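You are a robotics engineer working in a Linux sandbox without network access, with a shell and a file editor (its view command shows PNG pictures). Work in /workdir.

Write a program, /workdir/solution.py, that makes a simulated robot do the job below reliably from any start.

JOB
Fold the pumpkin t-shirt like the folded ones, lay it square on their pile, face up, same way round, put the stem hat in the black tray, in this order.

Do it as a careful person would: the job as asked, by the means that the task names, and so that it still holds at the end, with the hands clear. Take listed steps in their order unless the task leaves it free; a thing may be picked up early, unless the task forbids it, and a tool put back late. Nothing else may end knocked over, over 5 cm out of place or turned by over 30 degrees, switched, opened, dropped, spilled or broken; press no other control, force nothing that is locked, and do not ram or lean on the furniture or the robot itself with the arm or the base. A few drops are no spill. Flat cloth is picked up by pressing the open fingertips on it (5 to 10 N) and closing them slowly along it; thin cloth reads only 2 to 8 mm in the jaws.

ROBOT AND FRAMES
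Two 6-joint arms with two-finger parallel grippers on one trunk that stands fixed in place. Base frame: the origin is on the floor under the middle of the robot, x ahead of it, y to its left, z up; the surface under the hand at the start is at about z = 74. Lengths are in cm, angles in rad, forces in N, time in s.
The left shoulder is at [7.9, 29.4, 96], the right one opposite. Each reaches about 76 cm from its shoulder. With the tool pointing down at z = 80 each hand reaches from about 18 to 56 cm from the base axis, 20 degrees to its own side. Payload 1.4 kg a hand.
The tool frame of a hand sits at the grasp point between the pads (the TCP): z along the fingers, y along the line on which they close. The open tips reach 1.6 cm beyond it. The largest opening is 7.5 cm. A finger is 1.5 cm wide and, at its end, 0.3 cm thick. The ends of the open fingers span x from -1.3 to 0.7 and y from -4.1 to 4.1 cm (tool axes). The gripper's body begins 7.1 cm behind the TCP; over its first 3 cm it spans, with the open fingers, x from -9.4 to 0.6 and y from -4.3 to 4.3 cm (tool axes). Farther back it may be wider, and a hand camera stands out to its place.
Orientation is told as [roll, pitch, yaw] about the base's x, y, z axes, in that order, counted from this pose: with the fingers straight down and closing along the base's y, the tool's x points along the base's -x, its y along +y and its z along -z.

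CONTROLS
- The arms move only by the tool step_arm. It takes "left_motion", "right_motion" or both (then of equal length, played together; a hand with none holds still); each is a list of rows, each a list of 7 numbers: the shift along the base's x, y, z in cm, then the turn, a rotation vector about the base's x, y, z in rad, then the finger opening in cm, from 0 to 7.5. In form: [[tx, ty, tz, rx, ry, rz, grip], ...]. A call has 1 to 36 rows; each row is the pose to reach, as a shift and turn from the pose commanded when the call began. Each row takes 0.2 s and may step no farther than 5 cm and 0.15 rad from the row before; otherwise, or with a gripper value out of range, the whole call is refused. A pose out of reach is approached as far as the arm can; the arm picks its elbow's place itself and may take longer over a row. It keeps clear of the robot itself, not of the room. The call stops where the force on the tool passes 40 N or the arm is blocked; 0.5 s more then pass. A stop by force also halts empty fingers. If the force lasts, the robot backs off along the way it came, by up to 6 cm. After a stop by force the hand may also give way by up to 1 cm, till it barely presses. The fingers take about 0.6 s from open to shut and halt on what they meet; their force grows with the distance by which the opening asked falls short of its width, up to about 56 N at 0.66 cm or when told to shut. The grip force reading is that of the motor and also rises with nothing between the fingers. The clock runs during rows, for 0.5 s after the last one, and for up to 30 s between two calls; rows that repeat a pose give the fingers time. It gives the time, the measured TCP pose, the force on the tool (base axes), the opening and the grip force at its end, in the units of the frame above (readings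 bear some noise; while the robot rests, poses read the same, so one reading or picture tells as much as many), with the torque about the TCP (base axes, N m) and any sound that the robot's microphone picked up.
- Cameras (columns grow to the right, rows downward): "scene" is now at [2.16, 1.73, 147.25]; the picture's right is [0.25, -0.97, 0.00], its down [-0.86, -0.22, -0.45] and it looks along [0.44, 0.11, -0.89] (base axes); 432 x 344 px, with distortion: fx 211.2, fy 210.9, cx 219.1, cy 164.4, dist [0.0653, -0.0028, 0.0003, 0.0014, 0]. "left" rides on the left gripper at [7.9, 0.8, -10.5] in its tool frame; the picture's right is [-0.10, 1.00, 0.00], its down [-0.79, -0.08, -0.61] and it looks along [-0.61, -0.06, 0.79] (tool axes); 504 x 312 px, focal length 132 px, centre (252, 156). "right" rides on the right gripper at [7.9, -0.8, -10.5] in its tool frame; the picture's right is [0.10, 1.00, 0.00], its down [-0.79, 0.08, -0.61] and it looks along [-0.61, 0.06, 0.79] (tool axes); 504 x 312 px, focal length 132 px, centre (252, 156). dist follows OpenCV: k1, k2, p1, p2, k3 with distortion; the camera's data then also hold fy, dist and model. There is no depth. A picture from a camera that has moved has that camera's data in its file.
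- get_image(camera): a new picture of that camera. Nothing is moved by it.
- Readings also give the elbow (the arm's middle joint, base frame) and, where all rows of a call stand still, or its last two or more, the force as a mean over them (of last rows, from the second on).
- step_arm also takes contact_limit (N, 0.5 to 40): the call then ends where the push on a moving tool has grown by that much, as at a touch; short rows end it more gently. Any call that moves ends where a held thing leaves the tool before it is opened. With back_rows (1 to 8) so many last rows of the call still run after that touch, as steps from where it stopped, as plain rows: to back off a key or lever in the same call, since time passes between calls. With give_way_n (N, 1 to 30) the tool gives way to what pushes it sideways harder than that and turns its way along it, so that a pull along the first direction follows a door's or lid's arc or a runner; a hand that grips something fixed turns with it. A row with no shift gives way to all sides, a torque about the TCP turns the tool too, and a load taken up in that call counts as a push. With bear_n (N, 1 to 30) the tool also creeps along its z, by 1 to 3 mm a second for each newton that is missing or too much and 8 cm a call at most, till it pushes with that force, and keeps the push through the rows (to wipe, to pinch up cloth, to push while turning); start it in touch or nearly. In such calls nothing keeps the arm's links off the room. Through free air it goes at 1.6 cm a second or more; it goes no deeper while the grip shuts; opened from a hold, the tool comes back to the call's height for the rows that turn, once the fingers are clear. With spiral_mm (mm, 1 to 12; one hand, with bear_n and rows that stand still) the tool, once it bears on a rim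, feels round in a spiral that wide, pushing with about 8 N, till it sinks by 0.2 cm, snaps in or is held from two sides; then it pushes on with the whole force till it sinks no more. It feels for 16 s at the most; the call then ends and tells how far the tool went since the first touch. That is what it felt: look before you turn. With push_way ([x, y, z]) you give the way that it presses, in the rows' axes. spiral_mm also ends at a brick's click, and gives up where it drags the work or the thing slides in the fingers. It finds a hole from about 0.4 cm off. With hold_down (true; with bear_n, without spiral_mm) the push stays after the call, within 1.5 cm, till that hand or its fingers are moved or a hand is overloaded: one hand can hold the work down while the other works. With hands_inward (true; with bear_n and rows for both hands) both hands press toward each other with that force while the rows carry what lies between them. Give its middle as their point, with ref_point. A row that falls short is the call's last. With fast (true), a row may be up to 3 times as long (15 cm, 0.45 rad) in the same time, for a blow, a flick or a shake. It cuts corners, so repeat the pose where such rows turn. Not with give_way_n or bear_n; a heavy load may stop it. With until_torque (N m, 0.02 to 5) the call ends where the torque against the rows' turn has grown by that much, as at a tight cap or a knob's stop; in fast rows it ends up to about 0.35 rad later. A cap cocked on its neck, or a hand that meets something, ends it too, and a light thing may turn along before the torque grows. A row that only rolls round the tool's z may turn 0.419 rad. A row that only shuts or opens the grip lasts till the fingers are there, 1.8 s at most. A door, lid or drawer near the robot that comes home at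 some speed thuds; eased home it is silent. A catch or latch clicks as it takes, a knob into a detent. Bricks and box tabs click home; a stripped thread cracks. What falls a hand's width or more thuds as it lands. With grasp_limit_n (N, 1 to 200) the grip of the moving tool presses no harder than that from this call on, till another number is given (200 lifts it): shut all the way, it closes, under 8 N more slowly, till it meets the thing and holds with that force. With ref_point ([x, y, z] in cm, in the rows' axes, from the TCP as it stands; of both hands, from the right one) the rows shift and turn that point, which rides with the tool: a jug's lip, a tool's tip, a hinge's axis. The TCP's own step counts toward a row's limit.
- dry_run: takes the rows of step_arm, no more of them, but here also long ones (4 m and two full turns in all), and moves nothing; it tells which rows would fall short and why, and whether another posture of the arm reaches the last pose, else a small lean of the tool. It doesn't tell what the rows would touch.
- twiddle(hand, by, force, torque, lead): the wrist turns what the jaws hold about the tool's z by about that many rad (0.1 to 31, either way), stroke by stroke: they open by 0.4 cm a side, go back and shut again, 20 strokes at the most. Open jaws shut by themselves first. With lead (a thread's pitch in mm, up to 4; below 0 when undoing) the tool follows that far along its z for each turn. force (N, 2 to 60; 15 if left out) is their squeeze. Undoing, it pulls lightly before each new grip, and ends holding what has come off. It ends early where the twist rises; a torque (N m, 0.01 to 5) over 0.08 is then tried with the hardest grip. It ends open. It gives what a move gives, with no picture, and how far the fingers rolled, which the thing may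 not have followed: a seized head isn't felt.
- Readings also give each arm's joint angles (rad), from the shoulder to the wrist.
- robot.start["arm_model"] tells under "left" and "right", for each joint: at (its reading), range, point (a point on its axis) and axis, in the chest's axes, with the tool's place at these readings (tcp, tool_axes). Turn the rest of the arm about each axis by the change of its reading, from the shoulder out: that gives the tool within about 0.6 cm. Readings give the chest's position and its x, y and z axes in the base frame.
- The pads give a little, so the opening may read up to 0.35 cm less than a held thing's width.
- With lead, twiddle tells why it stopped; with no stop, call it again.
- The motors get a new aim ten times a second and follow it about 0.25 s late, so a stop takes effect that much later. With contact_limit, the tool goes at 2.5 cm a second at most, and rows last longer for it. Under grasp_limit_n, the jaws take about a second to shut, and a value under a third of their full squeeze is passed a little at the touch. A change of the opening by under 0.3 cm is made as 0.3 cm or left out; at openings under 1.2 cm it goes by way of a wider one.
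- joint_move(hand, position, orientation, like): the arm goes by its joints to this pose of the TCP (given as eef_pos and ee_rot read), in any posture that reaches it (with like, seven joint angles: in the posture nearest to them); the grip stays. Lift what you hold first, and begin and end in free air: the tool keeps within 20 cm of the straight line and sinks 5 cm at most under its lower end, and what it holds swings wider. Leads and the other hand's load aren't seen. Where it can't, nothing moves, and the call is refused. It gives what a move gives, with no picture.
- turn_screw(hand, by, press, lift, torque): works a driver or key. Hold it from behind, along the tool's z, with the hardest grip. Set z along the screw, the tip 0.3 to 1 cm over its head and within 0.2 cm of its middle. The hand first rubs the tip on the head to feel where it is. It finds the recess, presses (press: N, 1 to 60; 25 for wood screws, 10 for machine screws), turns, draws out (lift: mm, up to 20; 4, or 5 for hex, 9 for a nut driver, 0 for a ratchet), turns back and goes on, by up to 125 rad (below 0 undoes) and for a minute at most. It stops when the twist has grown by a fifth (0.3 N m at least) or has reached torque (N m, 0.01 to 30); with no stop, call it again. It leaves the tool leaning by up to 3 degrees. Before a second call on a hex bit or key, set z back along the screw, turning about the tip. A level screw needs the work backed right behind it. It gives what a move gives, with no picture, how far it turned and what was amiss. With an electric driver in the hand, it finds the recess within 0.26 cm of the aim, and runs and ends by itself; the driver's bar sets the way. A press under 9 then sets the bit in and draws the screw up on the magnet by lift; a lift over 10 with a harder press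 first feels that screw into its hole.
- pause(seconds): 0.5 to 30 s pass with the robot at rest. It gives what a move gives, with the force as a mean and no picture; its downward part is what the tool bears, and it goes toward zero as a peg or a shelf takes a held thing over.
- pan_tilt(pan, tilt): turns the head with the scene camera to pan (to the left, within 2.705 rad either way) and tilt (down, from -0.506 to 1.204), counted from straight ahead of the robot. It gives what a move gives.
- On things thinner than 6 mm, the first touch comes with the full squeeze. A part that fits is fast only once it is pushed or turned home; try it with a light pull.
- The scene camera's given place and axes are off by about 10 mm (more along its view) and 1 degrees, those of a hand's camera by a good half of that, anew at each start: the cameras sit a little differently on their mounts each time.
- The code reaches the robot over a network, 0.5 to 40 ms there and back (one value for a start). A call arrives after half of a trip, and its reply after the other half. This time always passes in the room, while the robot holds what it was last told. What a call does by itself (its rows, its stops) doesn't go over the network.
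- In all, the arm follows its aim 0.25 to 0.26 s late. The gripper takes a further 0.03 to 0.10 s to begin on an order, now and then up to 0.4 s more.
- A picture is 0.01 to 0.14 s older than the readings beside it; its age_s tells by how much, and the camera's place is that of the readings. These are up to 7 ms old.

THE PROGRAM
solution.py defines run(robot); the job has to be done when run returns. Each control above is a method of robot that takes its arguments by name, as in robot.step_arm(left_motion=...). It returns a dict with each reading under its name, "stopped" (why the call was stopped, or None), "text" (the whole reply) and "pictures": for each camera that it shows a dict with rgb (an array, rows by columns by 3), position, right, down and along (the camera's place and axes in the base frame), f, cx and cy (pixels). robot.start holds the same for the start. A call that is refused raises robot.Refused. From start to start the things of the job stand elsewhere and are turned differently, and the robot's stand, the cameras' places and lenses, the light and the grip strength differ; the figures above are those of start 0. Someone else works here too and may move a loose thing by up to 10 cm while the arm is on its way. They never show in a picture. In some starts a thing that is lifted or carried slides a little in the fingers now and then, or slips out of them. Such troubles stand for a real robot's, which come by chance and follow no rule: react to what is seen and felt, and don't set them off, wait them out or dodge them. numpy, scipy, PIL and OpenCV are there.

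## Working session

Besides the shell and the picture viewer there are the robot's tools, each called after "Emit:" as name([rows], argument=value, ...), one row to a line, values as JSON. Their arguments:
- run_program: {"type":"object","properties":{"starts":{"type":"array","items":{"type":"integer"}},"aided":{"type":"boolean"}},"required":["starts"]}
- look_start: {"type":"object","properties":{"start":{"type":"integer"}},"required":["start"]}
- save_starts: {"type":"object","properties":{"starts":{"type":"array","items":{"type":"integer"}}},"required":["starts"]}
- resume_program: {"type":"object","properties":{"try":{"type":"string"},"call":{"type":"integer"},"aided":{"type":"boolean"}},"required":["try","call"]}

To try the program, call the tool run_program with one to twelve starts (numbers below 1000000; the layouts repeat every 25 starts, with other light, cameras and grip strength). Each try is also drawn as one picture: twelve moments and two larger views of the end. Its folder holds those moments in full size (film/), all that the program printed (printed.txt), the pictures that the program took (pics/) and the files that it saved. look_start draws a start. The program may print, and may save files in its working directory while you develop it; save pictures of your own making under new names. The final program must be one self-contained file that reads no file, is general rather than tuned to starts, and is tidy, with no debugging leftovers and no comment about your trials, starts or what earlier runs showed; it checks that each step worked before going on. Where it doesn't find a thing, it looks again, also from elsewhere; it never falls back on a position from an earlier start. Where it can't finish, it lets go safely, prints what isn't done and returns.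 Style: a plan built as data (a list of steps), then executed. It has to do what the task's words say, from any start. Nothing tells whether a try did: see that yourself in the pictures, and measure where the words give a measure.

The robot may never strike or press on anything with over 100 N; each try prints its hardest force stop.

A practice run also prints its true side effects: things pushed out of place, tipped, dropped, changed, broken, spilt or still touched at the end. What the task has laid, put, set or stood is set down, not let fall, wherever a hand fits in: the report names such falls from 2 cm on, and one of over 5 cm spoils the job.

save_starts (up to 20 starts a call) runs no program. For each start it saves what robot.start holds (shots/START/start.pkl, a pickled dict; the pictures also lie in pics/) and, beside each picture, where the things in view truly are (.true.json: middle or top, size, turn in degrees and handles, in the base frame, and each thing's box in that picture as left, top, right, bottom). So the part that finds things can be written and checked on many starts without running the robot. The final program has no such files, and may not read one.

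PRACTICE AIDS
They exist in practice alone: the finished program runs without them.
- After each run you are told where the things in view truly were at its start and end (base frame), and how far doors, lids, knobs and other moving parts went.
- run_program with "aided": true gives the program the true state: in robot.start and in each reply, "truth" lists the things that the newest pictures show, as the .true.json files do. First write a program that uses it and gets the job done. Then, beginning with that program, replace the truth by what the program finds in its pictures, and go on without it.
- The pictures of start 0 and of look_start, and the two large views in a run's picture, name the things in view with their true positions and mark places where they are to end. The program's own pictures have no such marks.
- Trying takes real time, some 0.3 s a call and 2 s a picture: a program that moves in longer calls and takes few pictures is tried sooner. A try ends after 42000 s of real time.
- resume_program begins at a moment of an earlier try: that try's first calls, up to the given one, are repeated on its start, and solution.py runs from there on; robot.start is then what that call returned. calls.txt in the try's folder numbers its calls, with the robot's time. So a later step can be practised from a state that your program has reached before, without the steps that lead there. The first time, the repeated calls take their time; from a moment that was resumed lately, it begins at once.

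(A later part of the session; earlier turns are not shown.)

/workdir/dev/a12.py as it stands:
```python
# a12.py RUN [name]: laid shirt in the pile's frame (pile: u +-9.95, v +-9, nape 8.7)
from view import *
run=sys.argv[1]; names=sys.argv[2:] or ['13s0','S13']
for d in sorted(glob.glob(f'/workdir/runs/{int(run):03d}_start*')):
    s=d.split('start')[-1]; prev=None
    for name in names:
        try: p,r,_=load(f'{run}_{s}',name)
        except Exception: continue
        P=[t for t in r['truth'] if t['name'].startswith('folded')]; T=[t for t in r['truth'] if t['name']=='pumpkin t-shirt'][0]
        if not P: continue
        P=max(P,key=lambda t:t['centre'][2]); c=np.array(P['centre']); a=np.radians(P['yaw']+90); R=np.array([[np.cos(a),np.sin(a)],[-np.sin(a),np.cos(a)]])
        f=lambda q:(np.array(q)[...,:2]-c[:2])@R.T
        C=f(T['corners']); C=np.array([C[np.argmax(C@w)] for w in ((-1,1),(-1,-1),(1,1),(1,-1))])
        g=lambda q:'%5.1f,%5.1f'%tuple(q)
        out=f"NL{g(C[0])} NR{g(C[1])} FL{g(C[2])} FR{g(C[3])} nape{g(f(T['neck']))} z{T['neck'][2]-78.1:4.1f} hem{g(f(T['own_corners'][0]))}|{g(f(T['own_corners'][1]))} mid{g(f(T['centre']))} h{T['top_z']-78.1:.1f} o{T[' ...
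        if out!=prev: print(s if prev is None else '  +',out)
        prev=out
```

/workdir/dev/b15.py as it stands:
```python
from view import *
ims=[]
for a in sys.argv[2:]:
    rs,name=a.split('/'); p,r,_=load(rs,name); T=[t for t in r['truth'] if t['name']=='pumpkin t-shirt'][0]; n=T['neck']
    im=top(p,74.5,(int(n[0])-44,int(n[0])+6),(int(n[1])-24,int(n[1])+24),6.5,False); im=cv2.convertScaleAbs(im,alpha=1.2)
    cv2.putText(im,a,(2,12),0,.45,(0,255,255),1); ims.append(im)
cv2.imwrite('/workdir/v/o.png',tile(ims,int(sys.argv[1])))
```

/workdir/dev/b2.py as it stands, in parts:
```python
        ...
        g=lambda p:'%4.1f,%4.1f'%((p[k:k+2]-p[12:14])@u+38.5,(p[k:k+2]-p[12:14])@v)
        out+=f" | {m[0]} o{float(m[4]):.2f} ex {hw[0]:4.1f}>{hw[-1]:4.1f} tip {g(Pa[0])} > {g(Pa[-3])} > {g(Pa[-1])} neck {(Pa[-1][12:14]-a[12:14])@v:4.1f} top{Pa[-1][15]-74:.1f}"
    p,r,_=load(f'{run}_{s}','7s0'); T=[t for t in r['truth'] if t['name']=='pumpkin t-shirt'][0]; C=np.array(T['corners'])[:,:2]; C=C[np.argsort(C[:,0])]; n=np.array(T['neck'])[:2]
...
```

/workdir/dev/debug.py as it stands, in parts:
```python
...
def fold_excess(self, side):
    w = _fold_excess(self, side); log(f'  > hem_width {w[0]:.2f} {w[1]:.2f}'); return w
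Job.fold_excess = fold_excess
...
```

Emit:
run_program(starts=[429,454,401,46,423,407,419,406,12,303,310,309], aided=true)

```text
start 429: the program ran to its end; ended at 270 s after 208 calls; force stops 0; side effects: none; picture: runs/038_start429/film.png
truly, at the start (base frame, cm): pumpkin t-shirt middle [40.0, 9.7, 74.2], its own corners (two of the hem, then the upper outer ends) [[19.6, -5.5, 74.2], [19.4, 24.6, 74.2], [49.9, 32.8, 74.3], [50.2, -13.2, 74.3]], the middle of its top edge [58.0, 9.8, 74.2], 100% lying open; stem hat middle [55.1, -15.7, 76.3], turned -140.0 degrees; tray top [47.7, -31.5, 74.4], turned -90.0 degrees; folded pumpkin t-shirt middle [28.1, -23.9, 77.0], turned -92.0 degrees; folded pumpkin t-shirt middle [28.7, -24.6, 75.0], turned -94.0 degrees; black tray middle [47.7, -31.5, 74.9], turned -90.0 degrees
truly, at the end (base frame, cm): pumpkin t-shirt middle [27.1, -24.2, 79.4], its own corners (two of the hem, then the upper outer ends) [[35.2, -20.1, 79.1], [32.6, -31.0, 78.5], [30.4, -20.9, 79.7], [31.9, -27.7, 78.7]], the middle of its top edge [36.6, -25.5, 78.4], 26% lying open; stem hat middle [48.5, -31.7, 76.7], turned -159.0 degrees; tray top [47.7, -31.5, 74.4], turned -90.0 degrees; black plug middle [36.2, 60.3, 74.7], turned 90.0 degrees; folded pumpkin t-shirt middle [28.1, -23.9, 77.0], turned -92.0 degrees; blue plug middle [40.2, 39.6, 74.7], turned 90.0 degrees; folded pumpkin t-shirt middle [28.7, -24.6, 75.0], turned -94.0 degrees; yellow plug middle [44.2, 46.6, 74.7], turned 90.0 degrees; black lead middle [35.5, 74.6, 74.6]; red plug middle [48.2, 39.3, 74.7], turned 90.0 degrees; black tray middle [47.7, -31.5, 74.9], turned -90.0 degrees

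start 454: the program ran to its end; ended at 246 s after 198 calls; force stops 0; side effects: none; picture: runs/038_start454/film.png
truly, at the start (base frame, cm): pumpkin t-shirt middle [40.0, 9.7, 74.2], its own corners (two of the hem, then the upper outer ends) [[19.6, -5.5, 74.2], [19.4, 24.6, 74.2], [49.9, 32.8, 74.3], [50.2, -13.2, 74.3]], the middle of its top edge [58.0, 9.8, 74.2], 100% lying open; stem hat middle [55.1, -15.7, 76.3], turned -140.0 degrees; tray top [47.7, -31.5, 74.4], turned -90.0 degrees; folded pumpkin t-shirt middle [28.1, -23.9, 77.0], turned -92.0 degrees; folded pumpkin t-shirt middle [28.7, -24.6, 75.0], turned -94.0 degrees; black tray middle [47.7, -31.5, 74.9], turned -90.0 degrees; blue plug middle [40.2, 39.6, 74.7], turned 90.0 degrees
truly, at the end (base frame, cm): pumpkin t-shirt middle [27.4, -23.7, 79.2], its own corners (two of the hem, then the upper outer ends) [[36.0, -18.9, 78.7], [34.0, -28.7, 78.6], [28.7, -21.1, 79.0], [31.9, -26.4, 78.7]], the middle of its top edge [36.4, -24.4, 78.9], 29% lying open; stem hat middle [48.3, -31.7, 76.7], turned -158.0 degrees; tray top [47.7, -31.5, 74.4], turned -90.0 degrees; black plug middle [36.2, 60.3, 74.7], turned 90.0 degrees; folded pumpkin t-shirt middle [28.1, -23.9, 77.0], turned -92.0 degrees; blue plug middle [40.2, 39.6, 74.7], turned 90.0 degrees; yellow plug middle [44.2, 46.6, 74.7], turned 90.0 degrees; folded pumpkin t-shirt middle [28.7, -24.6, 75.0], turned -94.0 degrees; black lead middle [35.5, 74.6, 74.6]; red plug middle [48.2, 39.3, 74.7], turned 90.0 degrees; black tray middle [47.7, -31.5, 74.9], turned -90.0 degrees

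start 401: the program ran to its end; ended at 236 s after 193 calls; force stops 0; side effects: none; picture: runs/038_start401/film.png
truly, at the start (base frame, cm): pumpkin t-shirt middle [41.1, 25.0, 74.2], its own corners (two of the hem, then the upper outer ends) [[20.3, 10.3, 74.2], [20.8, 40.4, 74.3], [51.5, 47.9, 74.3], [50.8, 1.8, 74.3]], the middle of its top edge [59.1, 24.7, 74.2], 100% lying open; stem hat middle [57.7, 2.3, 76.3], turned -64.0 degrees; tray top [47.7, -16.5, 74.4], turned -90.0 degrees; folded pumpkin t-shirt middle [28.0, -11.1, 77.0], turned -90.0 degrees; folded pumpkin t-shirt middle [28.6, -11.7, 75.0], turned -93.0 degrees; black tray middle [47.7, -16.5, 74.9], turned -90.0 degrees; blue plug middle [40.2, 54.6, 74.7], turned 90.0 degrees; red plug middle [48.2, 54.3, 74.7], turned 90.0 degrees
truly, at the end (base frame, cm): pumpkin t-shirt middle [27.0, -11.5, 79.2], its own corners (two of the hem, then the upper outer ends) [[35.4, -5.7, 79.2], [35.2, -17.9, 78.7], [29.9, -8.2, 79.3], [29.6, -13.3, 78.6]], the middle of its top edge [36.0, -10.6, 79.5], 29% lying open; stem hat middle [48.7, -15.8, 76.7], turned -50.0 degrees; tray top [47.7, -16.5, 74.4], turned -90.0 degrees; blue plug middle [40.2, 54.6, 74.7], turned 90.0 degrees; yellow plug middle [44.2, 61.6, 74.7], turned 90.0 degrees; red plug middle [48.2, 54.3, 74.7], turned 90.0 degrees; folded pumpkin t-shirt middle [28.0, -11.1, 77.0], turned -90.0 degrees; folded pumpkin t-shirt middle [28.6, -11.7, 75.0], turned -93.0 degrees; red tie bar middle [55.7, -58.8, 75.2], turned 0.0 degrees; black tray middle [47.7, -16.5, 74.9], turned -90.0 degrees

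start 46: the program ran to its end; ended at 252 s after 210 calls; force stops 0; side effects: none; picture: runs/038_start46/film.png
truly, at the start (base frame, cm): pumpkin t-shirt middle [44.0, 20.6, 74.2], its own corners (two of the hem, then the upper outer ends) [[23.4, 5.7, 74.2], [23.6, 35.8, 74.3], [54.2, 43.5, 74.3], [53.9, -2.5, 74.3]], the middle of its top edge [62.0, 20.5, 74.2], 100% lying open; stem hat middle [45.8, -11.9, 76.3], turned -90.0 degrees; tray top [47.7, -21.5, 74.4], turned -90.0 degrees; folded pumpkin t-shirt middle [27.6, -12.3, 77.0], turned -88.0 degrees; folded pumpkin t-shirt middle [28.3, -12.9, 75.0], turned -91.0 degrees; black tray middle [47.7, -21.5, 74.9], turned -90.0 degrees
truly, at the end (base frame, cm): pumpkin t-shirt middle [26.1, -12.4, 79.3], its own corners (two of the hem, then the upper outer ends) [[34.2, -9.0, 78.9], [33.3, -18.2, 78.6], [28.9, -9.1, 79.6], [30.0, -14.8, 78.7]], the middle of its top edge [35.2, -12.8, 78.3], 28% lying open; stem hat middle [47.5, -21.3, 76.7], turned -104.0 degrees; tray top [47.7, -21.5, 74.4], turned -90.0 degrees; blue plug middle [40.2, 49.6, 74.7], turned 90.0 degrees; yellow plug middle [44.2, 56.6, 74.7], turned 90.0 degrees; red plug middle [48.2, 49.3, 74.7], turned 90.0 degrees; folded pumpkin t-shirt middle [27.5, -12.3, 77.0], turned -89.0 degrees; folded pumpkin t-shirt middle [28.3, -12.9, 75.0], turned -91.0 degrees; black tray middle [47.7, -21.5, 74.9], turned -90.0 degrees; black lead middle [35.5, 84.6, 74.6]; red tie bar middle [55.7, -63.8, 75.2], turned 0.0 degrees

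start 423: the program ran to its end; ended at 232 s after 189 calls; force stops 1, the hardest at 40 N; side effects: none; picture: runs/038_start423/film.png
truly, at the start (base frame, cm): pumpkin t-shirt middle [38.2, 19.3, 74.2], its own corners (two of the hem, then the upper outer ends) [[17.3, 4.7, 74.2], [18.1, 34.8, 74.3], [48.8, 42.1, 74.3], [47.7, -4.0, 74.3]], the middle of its top edge [56.2, 18.9, 74.2], 100% lying open; stem hat middle [63.3, -1.7, 76.3], turned -142.0 degrees; tray top [47.7, -21.5, 74.4], turned -90.0 degrees; folded pumpkin t-shirt middle [28.2, -15.2, 77.0], turned -91.0 degrees; folded pumpkin t-shirt middle [28.7, -15.9, 75.0], turned -94.0 degrees; black tray middle [47.7, -21.5, 74.9], turned -90.0 degrees; blue plug middle [40.2, 49.6, 74.7], turned 90.0 degrees; red plug middle [48.2, 49.3, 74.7], turned 90.0 degrees; yellow plug middle [44.2, 56.6, 74.7], turned 90.0 degrees
truly, at the end (base frame, cm): pumpkin t-shirt middle [27.7, -15.0, 79.2], its own corners (two of the hem, then the upper outer ends) [[36.5, -8.8, 79.1], [33.8, -21.2, 78.6], [30.5, -11.5, 79.2], [33.3, -15.5, 78.6]], the middle of its top edge [36.9, -15.9, 78.9], 29% lying open; stem hat middle [50.0, -20.7, 76.7], turned -128.0 degrees; tray top [47.7, -21.5, 74.4], turned -90.0 degrees; blue plug middle [40.2, 49.6, 74.7], turned 90.0 degrees; yellow plug middle [44.2, 56.6, 74.7], turned 90.0 degrees; red plug middle [48.2, 49.3, 74.7], turned 90.0 degrees; folded pumpkin t-shirt middle [28.1, -15.2, 77.0], turned -91.0 degrees; folded pumpkin t-shirt middle [28.7, -15.9, 75.0], turned -94.0 degrees; black tray middle [47.7, -21.5, 74.9], turned -90.0 degrees; black lead middle [35.5, 84.6, 74.6]; red tie bar middle [55.7, -63.8, 75.2],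 turned 0.0 degrees
Trouble in 'put the hat in the tray': stopped in row 6 (right hand): the force on the tool passed its limit at 40 N (the readings are from after the stop); the commanded pose is now the measured one

start 407: the program ran to its end; ended at 226 s after 187 calls; force stops 0; side effects: none; picture: runs/038_start407/film.png
truly, at the start (base frame, cm): pumpkin t-shirt middle [39.7, 23.5, 74.2], its own corners (two of the hem, then the upper outer ends) [[19.2, 8.4, 74.2], [19.2, 38.6, 74.3], [49.8, 46.5, 74.3], [49.8, 0.5, 74.3]], the middle of its top edge [57.7, 23.5, 74.2], 100% lying open; stem hat middle [52.7, -5.8, 76.3], turned -72.0 degrees; tray top [47.7, -16.5, 74.4], turned -90.0 degrees; folded pumpkin t-shirt middle [28.2, -11.6, 77.0], turned -87.0 degrees; folded pumpkin t-shirt middle [28.9, -12.2, 75.0], turned -89.0 degrees; red tie bar middle [55.7, -58.8, 75.2], turned 0.0 degrees; black tray middle [47.7, -16.5, 74.9], turned -90.0 degrees; blue eye lever middle [56.5, -63.5, 75.3], turned 0.0 degrees; blue plug middle [40.2, 54.6, 74.7], turned 90.0 degrees; blue eye lever middle [56.5, -68.5, 75.3], turned 0.0 degrees; red plug middle [48.2, 54.3, 74.7], turned 90.0 degrees
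truly, at the end (base frame, cm): pumpkin t-shirt middle [26.5, -11.7, 79.2], its own corners (two of the hem, then the upper outer ends) [[33.6, -7.8, 78.7], [34.2, -17.6, 78.6], [27.7, -7.8, 79.3], [30.3, -13.6, 78.6]], the middle of its top edge [36.3, -10.8, 78.2], 30% lying open; stem hat middle [47.8, -16.5, 76.7], turned -77.0 degrees; tray top [47.7, -16.5, 74.4], turned -90.0 degrees; blue plug middle [40.2, 54.6, 74.7], turned 90.0 degrees; yellow plug middle [44.2, 61.6, 74.7], turned 90.0 degrees; red plug middle [48.2, 54.3, 74.7], turned 90.0 degrees; black plug middle [36.2, 75.3, 74.7], turned 90.0 degrees; folded pumpkin t-shirt middle [28.2, -11.6, 77.0], turned -87.0 degrees; folded pumpkin t-shirt middle [28.9, -12.2, 75.0], turned -89.0 degrees; red tie bar middle [55.7, -58.8, 75.2], turned 0.0 degrees; black tray middle [47.7, -16.5, 74.9], turned -90.0 degrees; blue eye lever middle [56.5, -63.5, 75.3], turned 0.0 degrees

start 419: the program ran to its end; ended at 221 s after 188 calls; force stops 0; side effects: none; picture: runs/038_start419/film.png
truly, at the start (base frame, cm): pumpkin t-shirt middle [45.6, 24.6, 74.2], its own corners (two of the hem, then the upper outer ends) [[25.5, 9.0, 74.2], [24.7, 39.1, 74.3], [55.1, 47.9, 74.3], [56.3, 1.9, 74.3]], the middle of its top edge [63.6, 25.1, 74.2], 100% lying open; stem hat middle [64.1, -3.9, 76.3], turned -107.0 degrees; tray top [52.7, -16.5, 74.4], turned -90.0 degrees; folded pumpkin t-shirt middle [33.7, -10.6, 77.0], turned -92.0 degrees; folded pumpkin t-shirt middle [34.3, -11.2, 75.0], turned -94.0 degrees; black tray middle [52.7, -16.5, 74.9], turned -90.0 degrees; blue plug middle [45.2, 54.6, 74.7], turned 90.0 degrees; red plug middle [53.2, 54.3, 74.7],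 turned 90.0 degrees
truly, at the end (base frame, cm): pumpkin t-shirt middle [32.8, -9.8, 79.3], its own corners (two of the hem, then the upper outer ends) [[40.8, -3.9, 78.7], [39.8, -16.5, 78.6], [34.8, -6.1, 79.5], [35.2, -11.3, 78.6]], the middle of its top edge [42.5, -9.7, 78.2], 29% lying open; stem hat middle [52.0, -15.9, 76.7], turned -99.0 degrees; tray top [52.7, -16.5, 74.4], turned -90.0 degrees; blue plug middle [45.2, 54.6, 74.7], turned 90.0 degrees; yellow plug middle [49.2, 61.6, 74.7], turned 90.0 degrees; red plug middle [53.2, 54.3, 74.7], turned 90.0 degrees; folded pumpkin t-shirt middle [33.7, -10.6, 77.0], turned -92.0 degrees; folded pumpkin t-shirt middle [34.3, -11.2, 75.0], turned -94.0 degrees

start 406: the program ran to its end; ended at 278 s after 225 calls; force stops 0; side effects: none; picture: runs/038_start406/film.png
truly, at the start (base frame, cm): pumpkin t-shirt middle [42.7, 19.8, 74.2], its own corners (two of the hem, then the upper outer ends) [[21.7, 5.3, 74.2], [22.6, 35.4, 74.3], [53.5, 42.5, 74.3], [52.1, -3.5, 74.3]], the middle of its top edge [60.7, 19.3, 74.2], 100% lying open; stem hat middle [58.6, -9.2, 76.3], turned -106.0 degrees; tray top [52.7, -21.5, 74.4], turned -90.0 degrees; folded pumpkin t-shirt middle [33.1, -16.1, 77.0], turned -88.0 degrees; folded pumpkin t-shirt middle [33.8, -16.7, 75.0], turned -90.0 degrees; black tray middle [52.7, -21.5, 74.9], turned -90.0 degrees; blue plug middle [45.2, 49.6, 74.7], turned 90.0 degrees
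truly, at the end (base frame, cm): pumpkin t-shirt middle [32.3, -16.1, 79.3], its own corners (two of the hem, then the upper outer ends) [[40.3, -10.6, 79.4], [39.1, -21.6, 78.6], [34.3, -13.7, 79.1], [38.2, -17.7, 78.7]], the middle of its top edge [41.7, -14.8, 78.3], 28% lying open; stem hat middle [53.3, -21.3, 76.7], turned -90.0 degrees; tray top [52.7, -21.5, 74.4], turned -90.0 degrees; blue plug middle [45.2, 49.6, 74.7], turned 90.0 degrees; yellow plug middle [49.2, 56.6, 74.7], turned 90.0 degrees; black plug middle [41.2, 70.3, 74.7], turned 90.0 degrees; folded pumpkin t-shirt middle [33.1, -16.1, 77.0], turned -88.0 degrees; red plug middle [53.2, 49.3, 74.7], turned 90.0 degrees; folded pumpkin t-shirt middle [33.8, -16.7, 75.0], turned -90.0 degrees; black tray middle [52.7, -21.5, 74.9], turned -90.0 degrees

start 12: the program ran to its end; ended at 218 s after 183 calls; force stops 0; side effects: none; picture: runs/038_start12/film.png
truly, at the start (base frame, cm): pumpkin t-shirt middle [48.7, 15.5, 74.2], its own corners (two of the hem, then the upper outer ends) [[28.1, 0.6, 74.2], [28.3, 30.7, 74.2], [59.0, 38.4, 74.3], [58.6, -7.6, 74.3]], the middle of its top edge [66.7, 15.3, 74.2], 100% lying open; stem hat middle [63.0, -12.7, 76.3], turned 70.0 degrees; tray top [52.7, -26.5, 74.4], turned -90.0 degrees; folded pumpkin t-shirt middle [33.4, -18.1, 77.0], turned -92.0 degrees; folded pumpkin t-shirt middle [34.0, -18.8, 75.0], turned -95.0 degrees; black tray middle [52.7, -26.5, 74.9], turned -90.0 degrees; blue plug middle [45.2, 44.6, 74.7], turned 90.0 degrees
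truly, at the end (base frame, cm): pumpkin t-shirt middle [31.5, -17.7, 79.5], its own corners (two of the hem, then the upper outer ends) [[39.2, -15.0, 79.0], [38.6, -22.6, 78.7], [33.3, -14.9, 80.2], [34.3, -20.8, 78.6]], the middle of its top edge [41.4, -17.7, 78.4], 28% lying open; stem hat middle [53.2, -26.2, 76.7], turned 84.0 degrees; tray top [52.7, -26.5, 74.4], turned -90.0 degrees; blue plug middle [45.2, 44.6, 74.7], turned 90.0 degrees; black plug middle [41.2, 65.3, 74.7], turned 90.0 degrees; folded pumpkin t-shirt middle [33.4, -18.1, 77.0], turned -92.0 degrees; yellow plug middle [49.2, 51.6, 74.7], turned 90.0 degrees; folded pumpkin t-shirt middle [34.0, -18.8, 75.0], turned -95.0 degrees; red plug middle [53.2, 44.3, 74.7], turned 90.0 degrees; black tray middle [52.7, -26.5, 74.9], turned -90.0 degrees

start 303: the program ran to its end; ended at 266 s after 210 calls; force stops 0; side effects: none; picture: runs/038_start303/film.png
truly, at the start (base frame, cm): pumpkin t-shirt middle [43.6, 9.3, 74.2], its own corners (two of the hem, then the upper outer ends) [[23.3, -6.0, 74.2], [22.9, 24.1, 74.3], [53.4, 32.4, 74.3], [54.0, -13.6, 74.3]], the middle of its top edge [61.6, 9.5, 74.2], 100% lying open; stem hat middle [60.7, -19.6, 76.3], turned -112.0 degrees; tray top [52.7, -31.5, 74.4], turned -90.0 degrees; folded pumpkin t-shirt middle [33.3, -25.8, 77.0], turned -90.0 degrees; folded pumpkin t-shirt middle [33.9, -26.4, 75.0], turned -92.0 degrees; black tray middle [52.7, -31.5, 74.9], turned -90.0 degrees; blue plug middle [45.2, 39.6, 74.7], turned 90.0 degrees; red plug middle [53.2, 39.3, 74.7], turned 90.0 degrees
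truly, at the end (base frame, cm): pumpkin t-shirt middle [30.7, -26.3, 79.2], its own corners (two of the hem, then the upper outer ends) [[37.7, -20.0, 78.8], [35.6, -30.7, 78.6], [34.7, -23.5, 79.2], [32.9, -29.0, 79.4]], the middle of its top edge [41.2, -25.7, 78.2], 31% lying open; stem hat middle [53.8, -31.6, 76.7], turned -125.0 degrees; tray top [52.7, -31.5, 74.4], turned -90.0 degrees; folded pumpkin t-shirt middle [33.8, -25.7, 77.0], turned -88.0 degrees; folded pumpkin t-shirt middle [33.9, -26.4, 75.0], turned -92.0 degrees; black plug middle [41.2, 60.3, 74.7], turned 90.0 degrees; blue plug middle [45.2, 39.6, 74.7], turned 90.0 degrees; yellow plug middle [49.2, 46.6, 74.7], turned 90.0 degrees; red plug middle [53.2, 39.3, 74.7], turned 90.0 degrees; black tray middle [52.7, -31.5, 74.9], turned -90.0 degrees

start 310: the program ran to its end; ended at 223 s after 186 calls; force stops 0; side effects: none; picture: runs/038_start310/film.png
truly, at the start (base frame, cm): pumpkin t-shirt middle [47.3, 14.7, 74.2], its own corners (two of the hem, then the upper outer ends) [[26.2, 0.4, 74.2], [27.4, 30.5, 74.2], [58.2, 37.3, 74.3], [56.5, -8.7, 74.3]], the middle of its top edge [65.3, 14.0, 74.2], 100% lying open; stem hat middle [56.9, -14.4, 76.3], turned -6.0 degrees; tray top [52.7, -26.5, 74.4], turned -90.0 degrees; folded pumpkin t-shirt middle [32.7, -19.5, 77.0], turned -89.0 degrees; folded pumpkin t-shirt middle [33.4, -20.2, 75.0], turned -92.0 degrees; black tray middle [52.7, -26.5, 74.9], turned -90.0 degrees; blue plug middle [45.2, 44.6, 74.7], turned 90.0 degrees
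truly, at the end (base frame, cm): pumpkin t-shirt middle [30.8, -19.4, 79.2], its own corners (two of the hem, then the upper outer ends) [[38.8, -13.5, 78.7], [37.7, -24.9, 78.5], [31.6, -16.2, 79.0], [33.7, -22.1, 78.5]], the middle of its top edge [40.4, -19.3, 78.4], 29% lying open; stem hat middle [53.7, -26.4, 76.7], turned -18.0 degrees; tray top [52.7, -26.5, 74.4], turned -90.0 degrees; blue plug middle [45.2, 44.6, 74.7], turned 90.0 degrees; black plug middle [41.2, 65.3, 74.7], turned 90.0 degrees; folded pumpkin t-shirt middle [32.7, -19.5, 77.0], turned -89.0 degrees; yellow plug middle [49.2, 51.6, 74.7], turned 90.0 degrees; folded pumpkin t-shirt middle [33.4, -20.2, 75.0], turned -92.0 degrees; red plug middle [53.2, 44.3, 74.7], turned 90.0 degrees; black lead middle [40.5, 79.6, 74.6]; black tray middle [52.7, -26.5, 74.9], turned -90.0 degrees

start 309: the program ran to its end; ended at 254 s after 216 calls; force stops 0; side effects: none; picture: runs/038_start309/film.png
truly, at the start (base frame, cm): pumpkin t-shirt middle [37.7, 25.2, 74.2], its own corners (two of the hem, then the upper outer ends) [[17.7, 9.5, 74.2], [16.7, 39.6, 74.2], [47.0, 48.6, 74.3], [48.5, 2.5, 74.3]], the middle of its top edge [55.7, 25.8, 74.2], 100% lying open; stem hat middle [55.5, 1.6, 76.3], turned 169.0 degrees; tray top [47.7, -16.5, 74.4], turned -90.0 degrees; folded pumpkin t-shirt middle [28.2, -9.8, 77.0], turned -89.0 degrees; folded pumpkin t-shirt middle [28.8, -10.5, 75.0], turned -92.0 degrees; black tray middle [47.7, -16.5, 74.9], turned -90.0 degrees; blue plug middle [40.2, 54.6, 74.7], turned 90.0 degrees; red plug middle [48.2, 54.3, 74.7], turned 90.0 degrees
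truly, at the end (base frame, cm): pumpkin t-shirt middle [28.0, -10.7, 79.3], its own corners (two of the hem, then the upper outer ends) [[35.4, -5.8, 80.0], [35.8, -15.9, 78.6], [31.0, -6.7, 79.6], [30.4, -13.9, 78.6]], the middle of its top edge [36.9, -9.0, 78.7], 28% lying open; stem hat middle [48.7, -16.5, 76.7], turned 136.0 degrees; tray top [47.7, -16.5, 74.4], turned -90.0 degrees; blue plug middle [40.2, 54.6, 74.7], turned 90.0 degrees; yellow plug middle [44.2, 61.6, 74.7], turned 90.0 degrees; red plug middle [48.2, 54.3, 74.7], turned 90.0 degrees; folded pumpkin t-shirt middle [28.1, -9.8, 77.0], turned -89.0 degrees; folded pumpkin t-shirt middle [28.8, -10.5, 75.0], turned -92.0 degrees; red tie bar middle [55.7, -58.8, 75.2], turned 0.0 degrees; black tray middle [47.7, -16.5, 74.9], turned -90.0 degrees; blue eye lever middle [56.5, -63.5, 75.3], turned 0.0 degrees
Trouble in 'put the hat in the tray': the hat is out of the right hand's reach
```

```bash
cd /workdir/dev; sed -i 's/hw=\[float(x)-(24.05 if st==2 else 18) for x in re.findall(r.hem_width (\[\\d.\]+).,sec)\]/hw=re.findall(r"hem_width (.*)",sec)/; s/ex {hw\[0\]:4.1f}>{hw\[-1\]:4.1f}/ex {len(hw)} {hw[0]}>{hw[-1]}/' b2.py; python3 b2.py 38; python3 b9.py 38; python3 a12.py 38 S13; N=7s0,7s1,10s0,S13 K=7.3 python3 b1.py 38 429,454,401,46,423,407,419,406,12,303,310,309
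```

```text
 12 y 15 | l o0.33 ex 3 0.12 0.68>-0.39 -0.11 tip 32.0,-1.5 > 31.4, 1.1 > 31.0, 3.6 neck -1.5 top2.6 | r o0.26 ex 2 -0.45 1.57>-1.16 0.29 tip 31.7,-3.3 > 31.1,-0.3 > 31.2, 2.0 neck -0.4 top2.8 | sh  9.2  9.7 hem 15.0
303 y 10 | l o0.29 ex 2 -0.76 0.82>-0.79 0.32 tip 32.1,-1.6 > 31.8, 0.1 > 31.9, 2.5 neck -1.1 top2.7 | r o0.36 ex 3 0.82 1.79>0.20 0.32 tip 30.6,-2.6 > 29.6, 1.6 > 29.4, 3.6 neck -1.2 top2.7 | sh  9.7  8.4 hem 16.6
309 y 26 | l o0.24 ex 3 0.54 0.36>-0.35 -0.13 tip 31.4,-0.7 > 31.8, 0.7 > 31.7, 3.9 neck -1.1 top2.8 | l o0.28 ex 1 0.06 -0.24>0.06 -0.24 tip 32.2,-0.7 > 32.2,-0.7 > 30.4, 4.0 neck -1.7 top2.7 | sh  9.4  8.5 hem 16.5
310 y 14 | l o0.21 ex 1 0.07 -0.18>0.07 -0.18 tip 32.3,-0.7 > 32.3,-0.7 > 30.5, 3.8 neck -1.7 top2.4 | r o0.25 ex 3 0.80 0.78>0.14 -0.33 tip 30.5,-2.9 > 30.5,-1.0 > 30.0, 1.7 neck -0.5 top2.9 | sh  8.7  9.3 hem 17.1
401 y 25 | l o0.21 ex 3 2.37 1.62>-0.12 0.13 tip 32.3,-2.3 > 33.0, 1.9 > 31.7, 3.6 neck -1.0 top2.5 | l o0.27 ex 3 0.85 0.85>-0.14 0.10 tip 31.4,-2.4 > 31.3, 0.4 > 31.3, 2.3 neck -1.5 top2.7 | sh  9.3  9.6 hem 17.1
406 y 19 | l o0.23 ex 3 2.31 1.35>-0.41 -0.10 tip 31.7,-2.1 > 32.8, 1.4 > 31.4, 4.0 neck -1.0 top2.4 | l o0.18 ex 3 2.29 2.03>0.30 -0.20 tip 32.2,-2.9 > 32.4, 2.2 > 31.7, 2.3 neck -1.5 top3.3 | sh  8.8  8.7 hem 17.6
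407 y 24 | l o0.21 ex 3 2.36 1.36>-0.40 0.09 tip 31.8,-2.1 > 32.9, 1.8 > 31.4, 4.6 neck -1.4 top2.6 | l o0.21 ex 1 0.10 0.22>0.10 0.22 tip 31.7,-2.3 > 31.7,-2.3 > 31.4, 1.6 neck -1.6 top2.5 | sh  8.8  9.7 hem 16.9
419 y 25 | l o0.22 ex 3 2.33 1.33>-0.25 -0.02 tip 31.8,-2.4 > 33.0, 1.6 > 31.8, 4.5 neck -1.3 top2.5 | l o0.19 ex 3 1.89 0.69>0.20 0.25 tip 32.0,-3.0 > 33.3,-1.0 > 31.3, 1.4 neck -1.5 top2.5 | sh  8.7  9.7 hem 17.0
423 y 19 | l o0.22 ex 3 0.23 0.58>-0.11 -0.05 tip 32.4,-1.0 > 31.8, 1.5 > 30.8, 4.4 neck -1.4 top2.5 | l o0.19 ex 3 1.95 -0.05>0.20 -0.30 tip 32.0,-2.5 > 33.9,-2.6 > 32.7,-0.1 neck -1.8 top3.2 | sh  8.7  9.1 hem 17.3
429 y 10 | l o0.29 ex 3 0.89 -0.07>0.39 -0.32 tip 31.5,-0.2 > 32.9, 0.2 > 30.8, 4.3 neck -1.2 top2.3 | r o0.25 ex 3 0.48 0.37>0.23 0.12 tip 30.4,-2.1 > 30.4,-0.7 > 31.0, 3.5 neck -1.6 top2.7 | sh  8.8  9.5 hem 16.8
454 y 10 | l o0.26 ex 3 0.44 -0.04>0.41 -0.10 tip 31.2,-0.1 > 31.9, 0.2 > 31.5, 4.1 neck -1.3 top2.3 | r o0.26 ex 2 0.33 0.48>0.33 0.23 tip 30.3,-2.0 > 29.9,-1.2 > 30.7, 3.3 neck -1.4 top2.3 | sh  8.8  9.5 hem 17.0
 46 y 20 | l o0.20 ex 3 2.22 1.72>0.01 0.02 tip 32.0,-2.8 > 32.5, 1.5 > 31.1, 3.6 neck -0.5 top2.4 | l o0.17 ex 3 2.61 1.43>0.02 -0.01 tip 32.0,-2.5 > 33.4, 0.8 > 32.1, 2.3 neck -1.5 top3.3 | sh  8.8  7.9 hem 16.9
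38  12 L12 y 17 deg -0.7 wh 15.3 ws 18.1 vh -0.0 vs -0.1 | slide u-18.5 v  0.2 | L  1.0 R -1.0 true  0.5 | ERR  0.4 drift  0.3 after  0.8 | DR  0.3 0.09 felt [-0.23  0.53]
38 303 L 3 y  9 deg  3.2 wh 16.8 ws 18.1 vh -0.0 vs  0.0 | slide u-15.8 v -0.4 | L -0.2 R -3.2 true -1.5 | ERR -1.1 drift  0.2 after -0.9 | DR  0.7 -0.1 felt [0.64 0.85]
38 309 L 9 y 25 deg -1.5 wh 17.3 ws 18.1 vh  0.0 vs -0.0 | slide u-18.7 v  0.0 | L  1.0 R -1.4 true -0.1 | ERR -0.0 drift -0.8 after -0.8 | DR  0.1 0.91 felt [-0.28 -0.56]
38 310 L10 y 15 deg  0.6 wh 17.3 ws 18.1 vh -0.1 vs -0.1 | slide u-17.5 v -0.6 | L -0.0 R -2.1 true -0.8 | ERR -0.2 drift -0.2 after -0.4 | DR  0.9 0.11 felt [-0.16 -0.31]
38 401 L 1 y 24 deg -4.7 wh 17.4 ws 18.6 vh -0.0 vs -0.1 | slide u-17.7 v -0.5 | L  0.1 R -1.3 true -0.4 | ERR  0.1 drift -1.2 after -1.1 | DR  0.6 -0.75 felt [-0.29 -0.99]
38 406 L 6 y 18 deg -5.4 wh 18.2 ws 18.3 vh -0.1 vs -0.1 | slide u-17.9 v -0.7 | L  0.7 R -1.3 true -0.0 | ERR  0.6 drift -0.0 after  0.6 | DR  1.0 0.06 felt [-0.31  0.3 ]
38 407 L 7 y 22 deg -4.8 wh 17.2 ws 18.9 vh  0.0 vs -0.2 | slide u-17.2 v -0.0 | L  1.1 R -1.0 true -0.0 | ERR  0.2 drift  0.1 after  0.3 | DR  0.0 0.49 felt [0.01 0.65]
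38 419 L19 y 25 deg -1.4 wh 17.8 ws 19.3 vh -0.1 vs -0.1 | slide u-16.6 v -0.9 | L  0.3 R -1.8 true  0.2 | ERR  1.1 drift  0.3 after  1.4 | DR  1.8 -0.5 felt [ 0.06 -0.41]
38 423 L23 y 18 deg -0.8 wh 17.5 ws 18.5 vh  0.2 vs -0.2 | slide u-18.0 v  0.2 | L  0.3 R -1.6 true -0.0 | ERR  0.1 drift -0.2 after -0.1 | DR  0.4 0.41 felt [ 0.08 -0.07]
38 429 L 4 y  9 deg -3.5 wh 17.3 ws 18.4 vh -0.2 vs -0.1 | slide u-19.3 v -0.7 | L  0.1 R -2.1 true -0.9 | ERR -0.4 drift -0.1 after -0.4 | DR  0.8 0.05 felt [-0.56 -1.44]
38 454 L 4 y  9 deg -1.9 wh 17.1 ws 18.2 vh -0.1 vs -0.1 | slide u-20.2 v -1.5 | L -0.6 R -2.7 true -1.4 | ERR  0.1 drift  0.1 after  0.2 | DR  1.8 0.18 felt [-0.59 -1.46]
38  46 L21 y 20 deg -4.9 wh 17.8 ws 18.9 vh  0.0 vs -0.1 | slide u-16.4 v -0.6 | L -0.1 R -2.2 true -0.3 | ERR  0.4 drift  0.3 after  0.6 | DR  1.4 0.18 felt [-0.39 -0.02]
[  9.92  17.58  -2.13  17.24  18.46  -0.04  -0.08 -17.82  -0.46   0.31  -1.82  -0.39   0.11  -0.09   0.02   0.82  38.   326.58]
[  7.09   5.87   2.49   0.69   0.37   0.09   0.05   1.19   0.46   0.52   0.65   0.59   0.52   0.43   0.74   0.57   0.   141.92]
12 NL -8.8,  9.7 NR-10.4, -8.4 FL  6.9,  9.0 FR  6.9, -8.6 nape  8.0,  0.7 z 0.3 hem  5.7,  3.3|  5.4, -4.3 mid -1.9,  0.3 h3.4 o0.28
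303 NL-11.6,  8.2 NR-10.2, -9.8 FL  7.1,  7.9 FR  6.3, -9.7 nape  7.4, -0.3 z 0.1 hem  4.1,  5.6|  1.6, -5.1 mid -3.1, -0.5 h3.3 o0.31
309 NL -8.1,  7.5 NR -7.5,-10.5 FL  7.7,  8.2 FR  9.4, -8.8 nape  8.8,  0.6 z 0.6 hem  7.4,  3.9|  7.6, -6.2 mid -0.1, -0.9 h3.7 o0.28
310 NL -9.7,  9.5 NR-10.4, -8.8 FL  7.2,  9.4 FR  7.2, -8.2 nape  7.7,  0.1 z 0.3 hem  6.2,  5.9|  4.9, -5.5 mid -1.9,  0.1 h3.4 o0.29
401 NL -9.2,  8.2 NR -9.0,-10.3 FL  7.6,  9.4 FR  8.2, -8.6 nape  8.0,  0.5 z 1.4 hem  7.4,  5.4|  7.2, -6.8 mid -1.0, -0.4 h3.6 o0.29
406 NL -8.4,  6.7 NR -9.6, -8.0 FL  6.8, 10.3 FR  6.8, -8.9 nape  8.6,  1.0 z 0.2 hem  7.4,  5.2|  5.8, -5.7 mid -0.8,  0.0 h4.2 o0.28
407 NL-10.4,  8.8 NR -9.5, -9.8 FL  6.9,  9.7 FR  7.4, -8.1 nape  8.1,  0.4 z 0.1 hem  5.6,  3.5|  5.7, -6.3 mid -1.7, -0.0 h3.2 o0.3
419 NL -8.6,  9.9 NR -8.1, -9.0 FL  6.9, 10.6 FR  9.0, -7.3 nape  8.8,  1.2 z 0.1 hem  6.9,  6.9|  6.3, -5.7 mid -0.9,  0.8 h3.8 o0.29
423 NL -8.8,  8.8 NR -9.2, -8.4 FL  9.2,  9.2 FR  7.8, -9.0 nape  8.8, -0.5 z 0.8 hem  8.3,  6.5|  5.8, -5.9 mid -0.4,  0.2 h4.4 o0.29
429 NL -7.1,  7.8 NR -9.3, -7.3 FL  7.7,  8.7 FR  6.3, -9.8 nape  8.6, -1.3 z 0.3 hem  7.0,  4.0|  4.7, -6.9 mid -1.0, -0.3 h4.1 o0.26
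454 NL -9.3,  9.1 NR -8.1, -9.3 FL  8.3,  9.4 FR  7.9, -8.2 nape  8.3, -0.2 z 0.8 hem  7.7,  5.3|  6.1, -4.6 mid -0.7,  0.2 h3.1 o0.29
46 NL -8.7,  9.1 NR -8.7, -9.2 FL  6.9,  8.5 FR  6.9, -9.4 nape  7.7, -0.6 z 0.2 hem  6.8,  3.2|  5.7, -6.0 mid -1.4, -0.1 h3.6 o0.28
```

View /workdir/v/o.png

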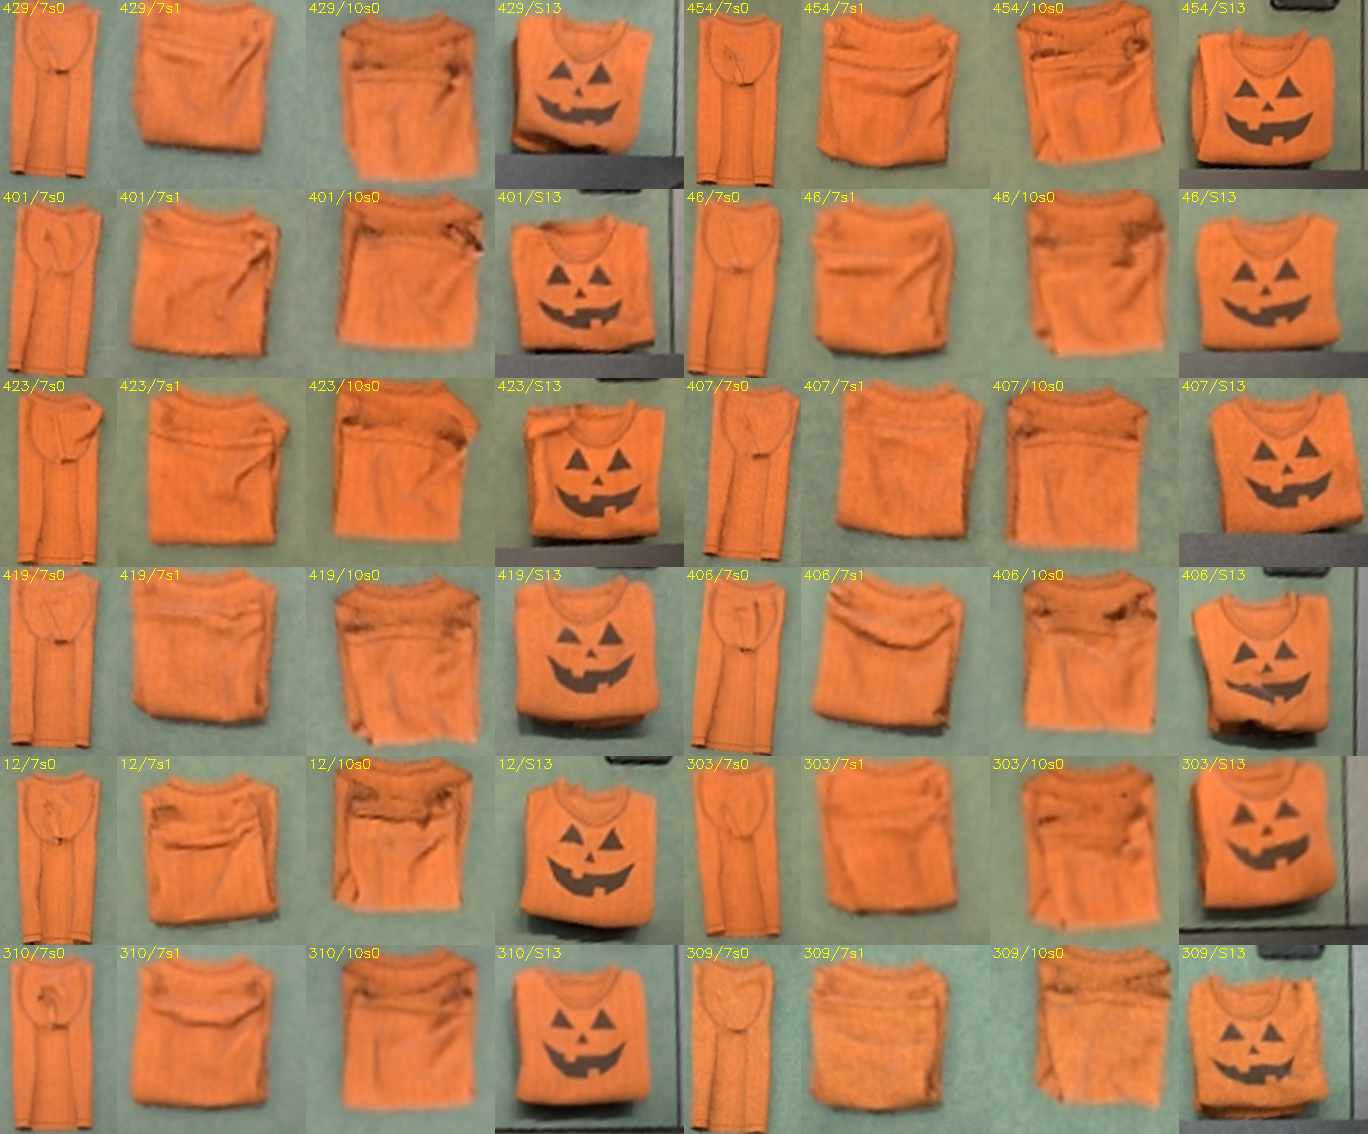

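```bash
cd /workdir/dev; grep -h "hem_width\|== [24] " /workdir/runs/038_start{423,406,12,46,407,419}/log.txt | cut -c1-50 | paste -sd' ' | sed 's/== 2/\n/g; s/> hem_width/|/g; s/fold the[^|]*//g'; echo; sed -n '/== 14 /,$p' /workdir/runs/038_start423/log.txt | cut -c1-200; python3 b15.py 5 38_423/4s1 38_423/4s2 38_423/4s3 38_423/S4 38_407/4s1 38_406/4s1 38_406/4s2 38_406/4s3 38_406/S4 38_407/S4 38_419/4s1 38_419/4s3 38_419/S4 38_12/4s1 38_12/4s2
```

```text
 | 0.23 0.58   | 0.13 0.65   | -0.11 -0.05 == 4 | 1.95 -0.05   | 0.45 -0.30   | 0.20 -0.30 
 | 2.31 1.35   | 0.66 0.41   | -0.41 -0.10 == 4 | 2.29 2.03   | 1.79 1.04   | 0.30 -0.20 
 | 0.12 0.68   | -0.14 0.64   | -0.39 -0.11 == 4 | -0.45 1.57   | -1.16 0.29 
 | 2.22 1.72   | 0.98 0.75   | 0.01 0.02 == 4 | 2.61 1.43   | 0.99 0.21   | 0.02 -0.01 
 | 2.36 1.36   | 0.96 0.69   | -0.40 0.09 == 4 | 0.10 0.22 
 | 2.33 1.33   | 1.00 0.71   | -0.25 -0.02 == 4 | 1.89 0.69   | 0.78 0.39   | 0.20 0.25

== 14 put the hat in the tray (call 165) bias [ 1.2 -0.7]
166 pic 14s0 [63.3, -1.7, 76.3] 0
  > find_tray [ 48.   -21.75]
167 pic 14s1 [63.3, -1.7, 76.3] 0
  > find_hat [62.61 -1.53 74.  ]
168 [207] come r[64.1 -2. 89.2][0 -45 26] F[0 0 1] o7.02/0 
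169 [208] hover_over_hat r[64.2 -2. 89.2][0 -45 26] F[1 1 1] o7.02/0 
170 pic 14r0 [63.3, -1.7, 76.3] 0
  > find_hat [63.84 -1.45 74.18]
171 [209] hover_over_hat r[64.3 -1.4 81.3][0 -42 26] F[-3 -1 0] o7.02/0 
172 pic 14r1 [63.3, -1.7, 76.3] 0
  > find_hat [63.36 -1.99 74.22]
173 [210] take_hat r[63.6 -1.8 78.2][0 -41 26] F[2 2 0] o5.54/0 
174 [211] arrive r[63.9 -1.6 78.4][0 -43 26] F[0 0 1] o5.54/0 
175 [212] arrive r[63.8 -1.8 77.2][0 -43 26] F[0 0 0] o5.54/0 
176 [216] take_hat r[63.8 -1.9 76.9][0 -43 25] F[1 0 1] o1.18/11 
177 [218] take_hat r[63.1 -2.2 78.9][0 -41 25] F[-2 0 0] o1.02/15 
178 [221] move_hat r[50. -21.7 81.5][0 -42 39] F[1 0 -1] o0.88/14 
179 pic 14r2 [50.1, -21.6, 81.0] 2
  > find_tray [ 48.45 -20.95]
180 [222] move_hat r[48.5 -21. 80.5][1 -41 39] F[1 0 -1] o0.88/13 
181 pic 14r3 [48.6, -21.0, 80.1] 2
  > find_tray [ 48.45 -20.95]
182 [222] move_hat r[49.1 -20.7 79.9][0 -43 40] F[0 -1 0] o0.88/13 
183 [225] move_hat r[49.1 -20.6 77.1][0 -43 41] F[-2 -1 4] o0.9/15 STOP stopped in row 6 (right hand): the force on the tool passed its limit at 40 N (the readings are from
  PRINT Trouble in 'put the hat in the tray': stopped in row 6 (right hand): the force on the tool passed its limit at 40 N (the readings are from after the stop); the commanded pose is now the measur
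184 [226] let_go r[49.7 -20.5 77.1][-2 -45 41] F[-2 -1 4] o0.9/15 
185 [227] let_go r[49.5 -20.6 76.6][-1 -44 41] F[0 -1 0] o5.06/0 
186 [228] rise r[48.8 -20.8 86.9][0 -43 40] F[-1 1 -1] o5.06/0 
187 [232] park r[23.9 -44.7 97.5][-3 -15 -29] F[-1 1 -2] o3.95/0 
188 pic 14s2 [50.0, -20.7, 76.7] 0
  > find_tray [ 48.   -21.75]
189 pic 14s3 [50.0, -20.7, 76.7] 0
  > find_hat [ 50.07 -20.7   74.  ]
  > after: True shirt [25.68 18.62] -0.8 box [41.41 15.01] -5.0 [21.78 18.23  0.99]
```

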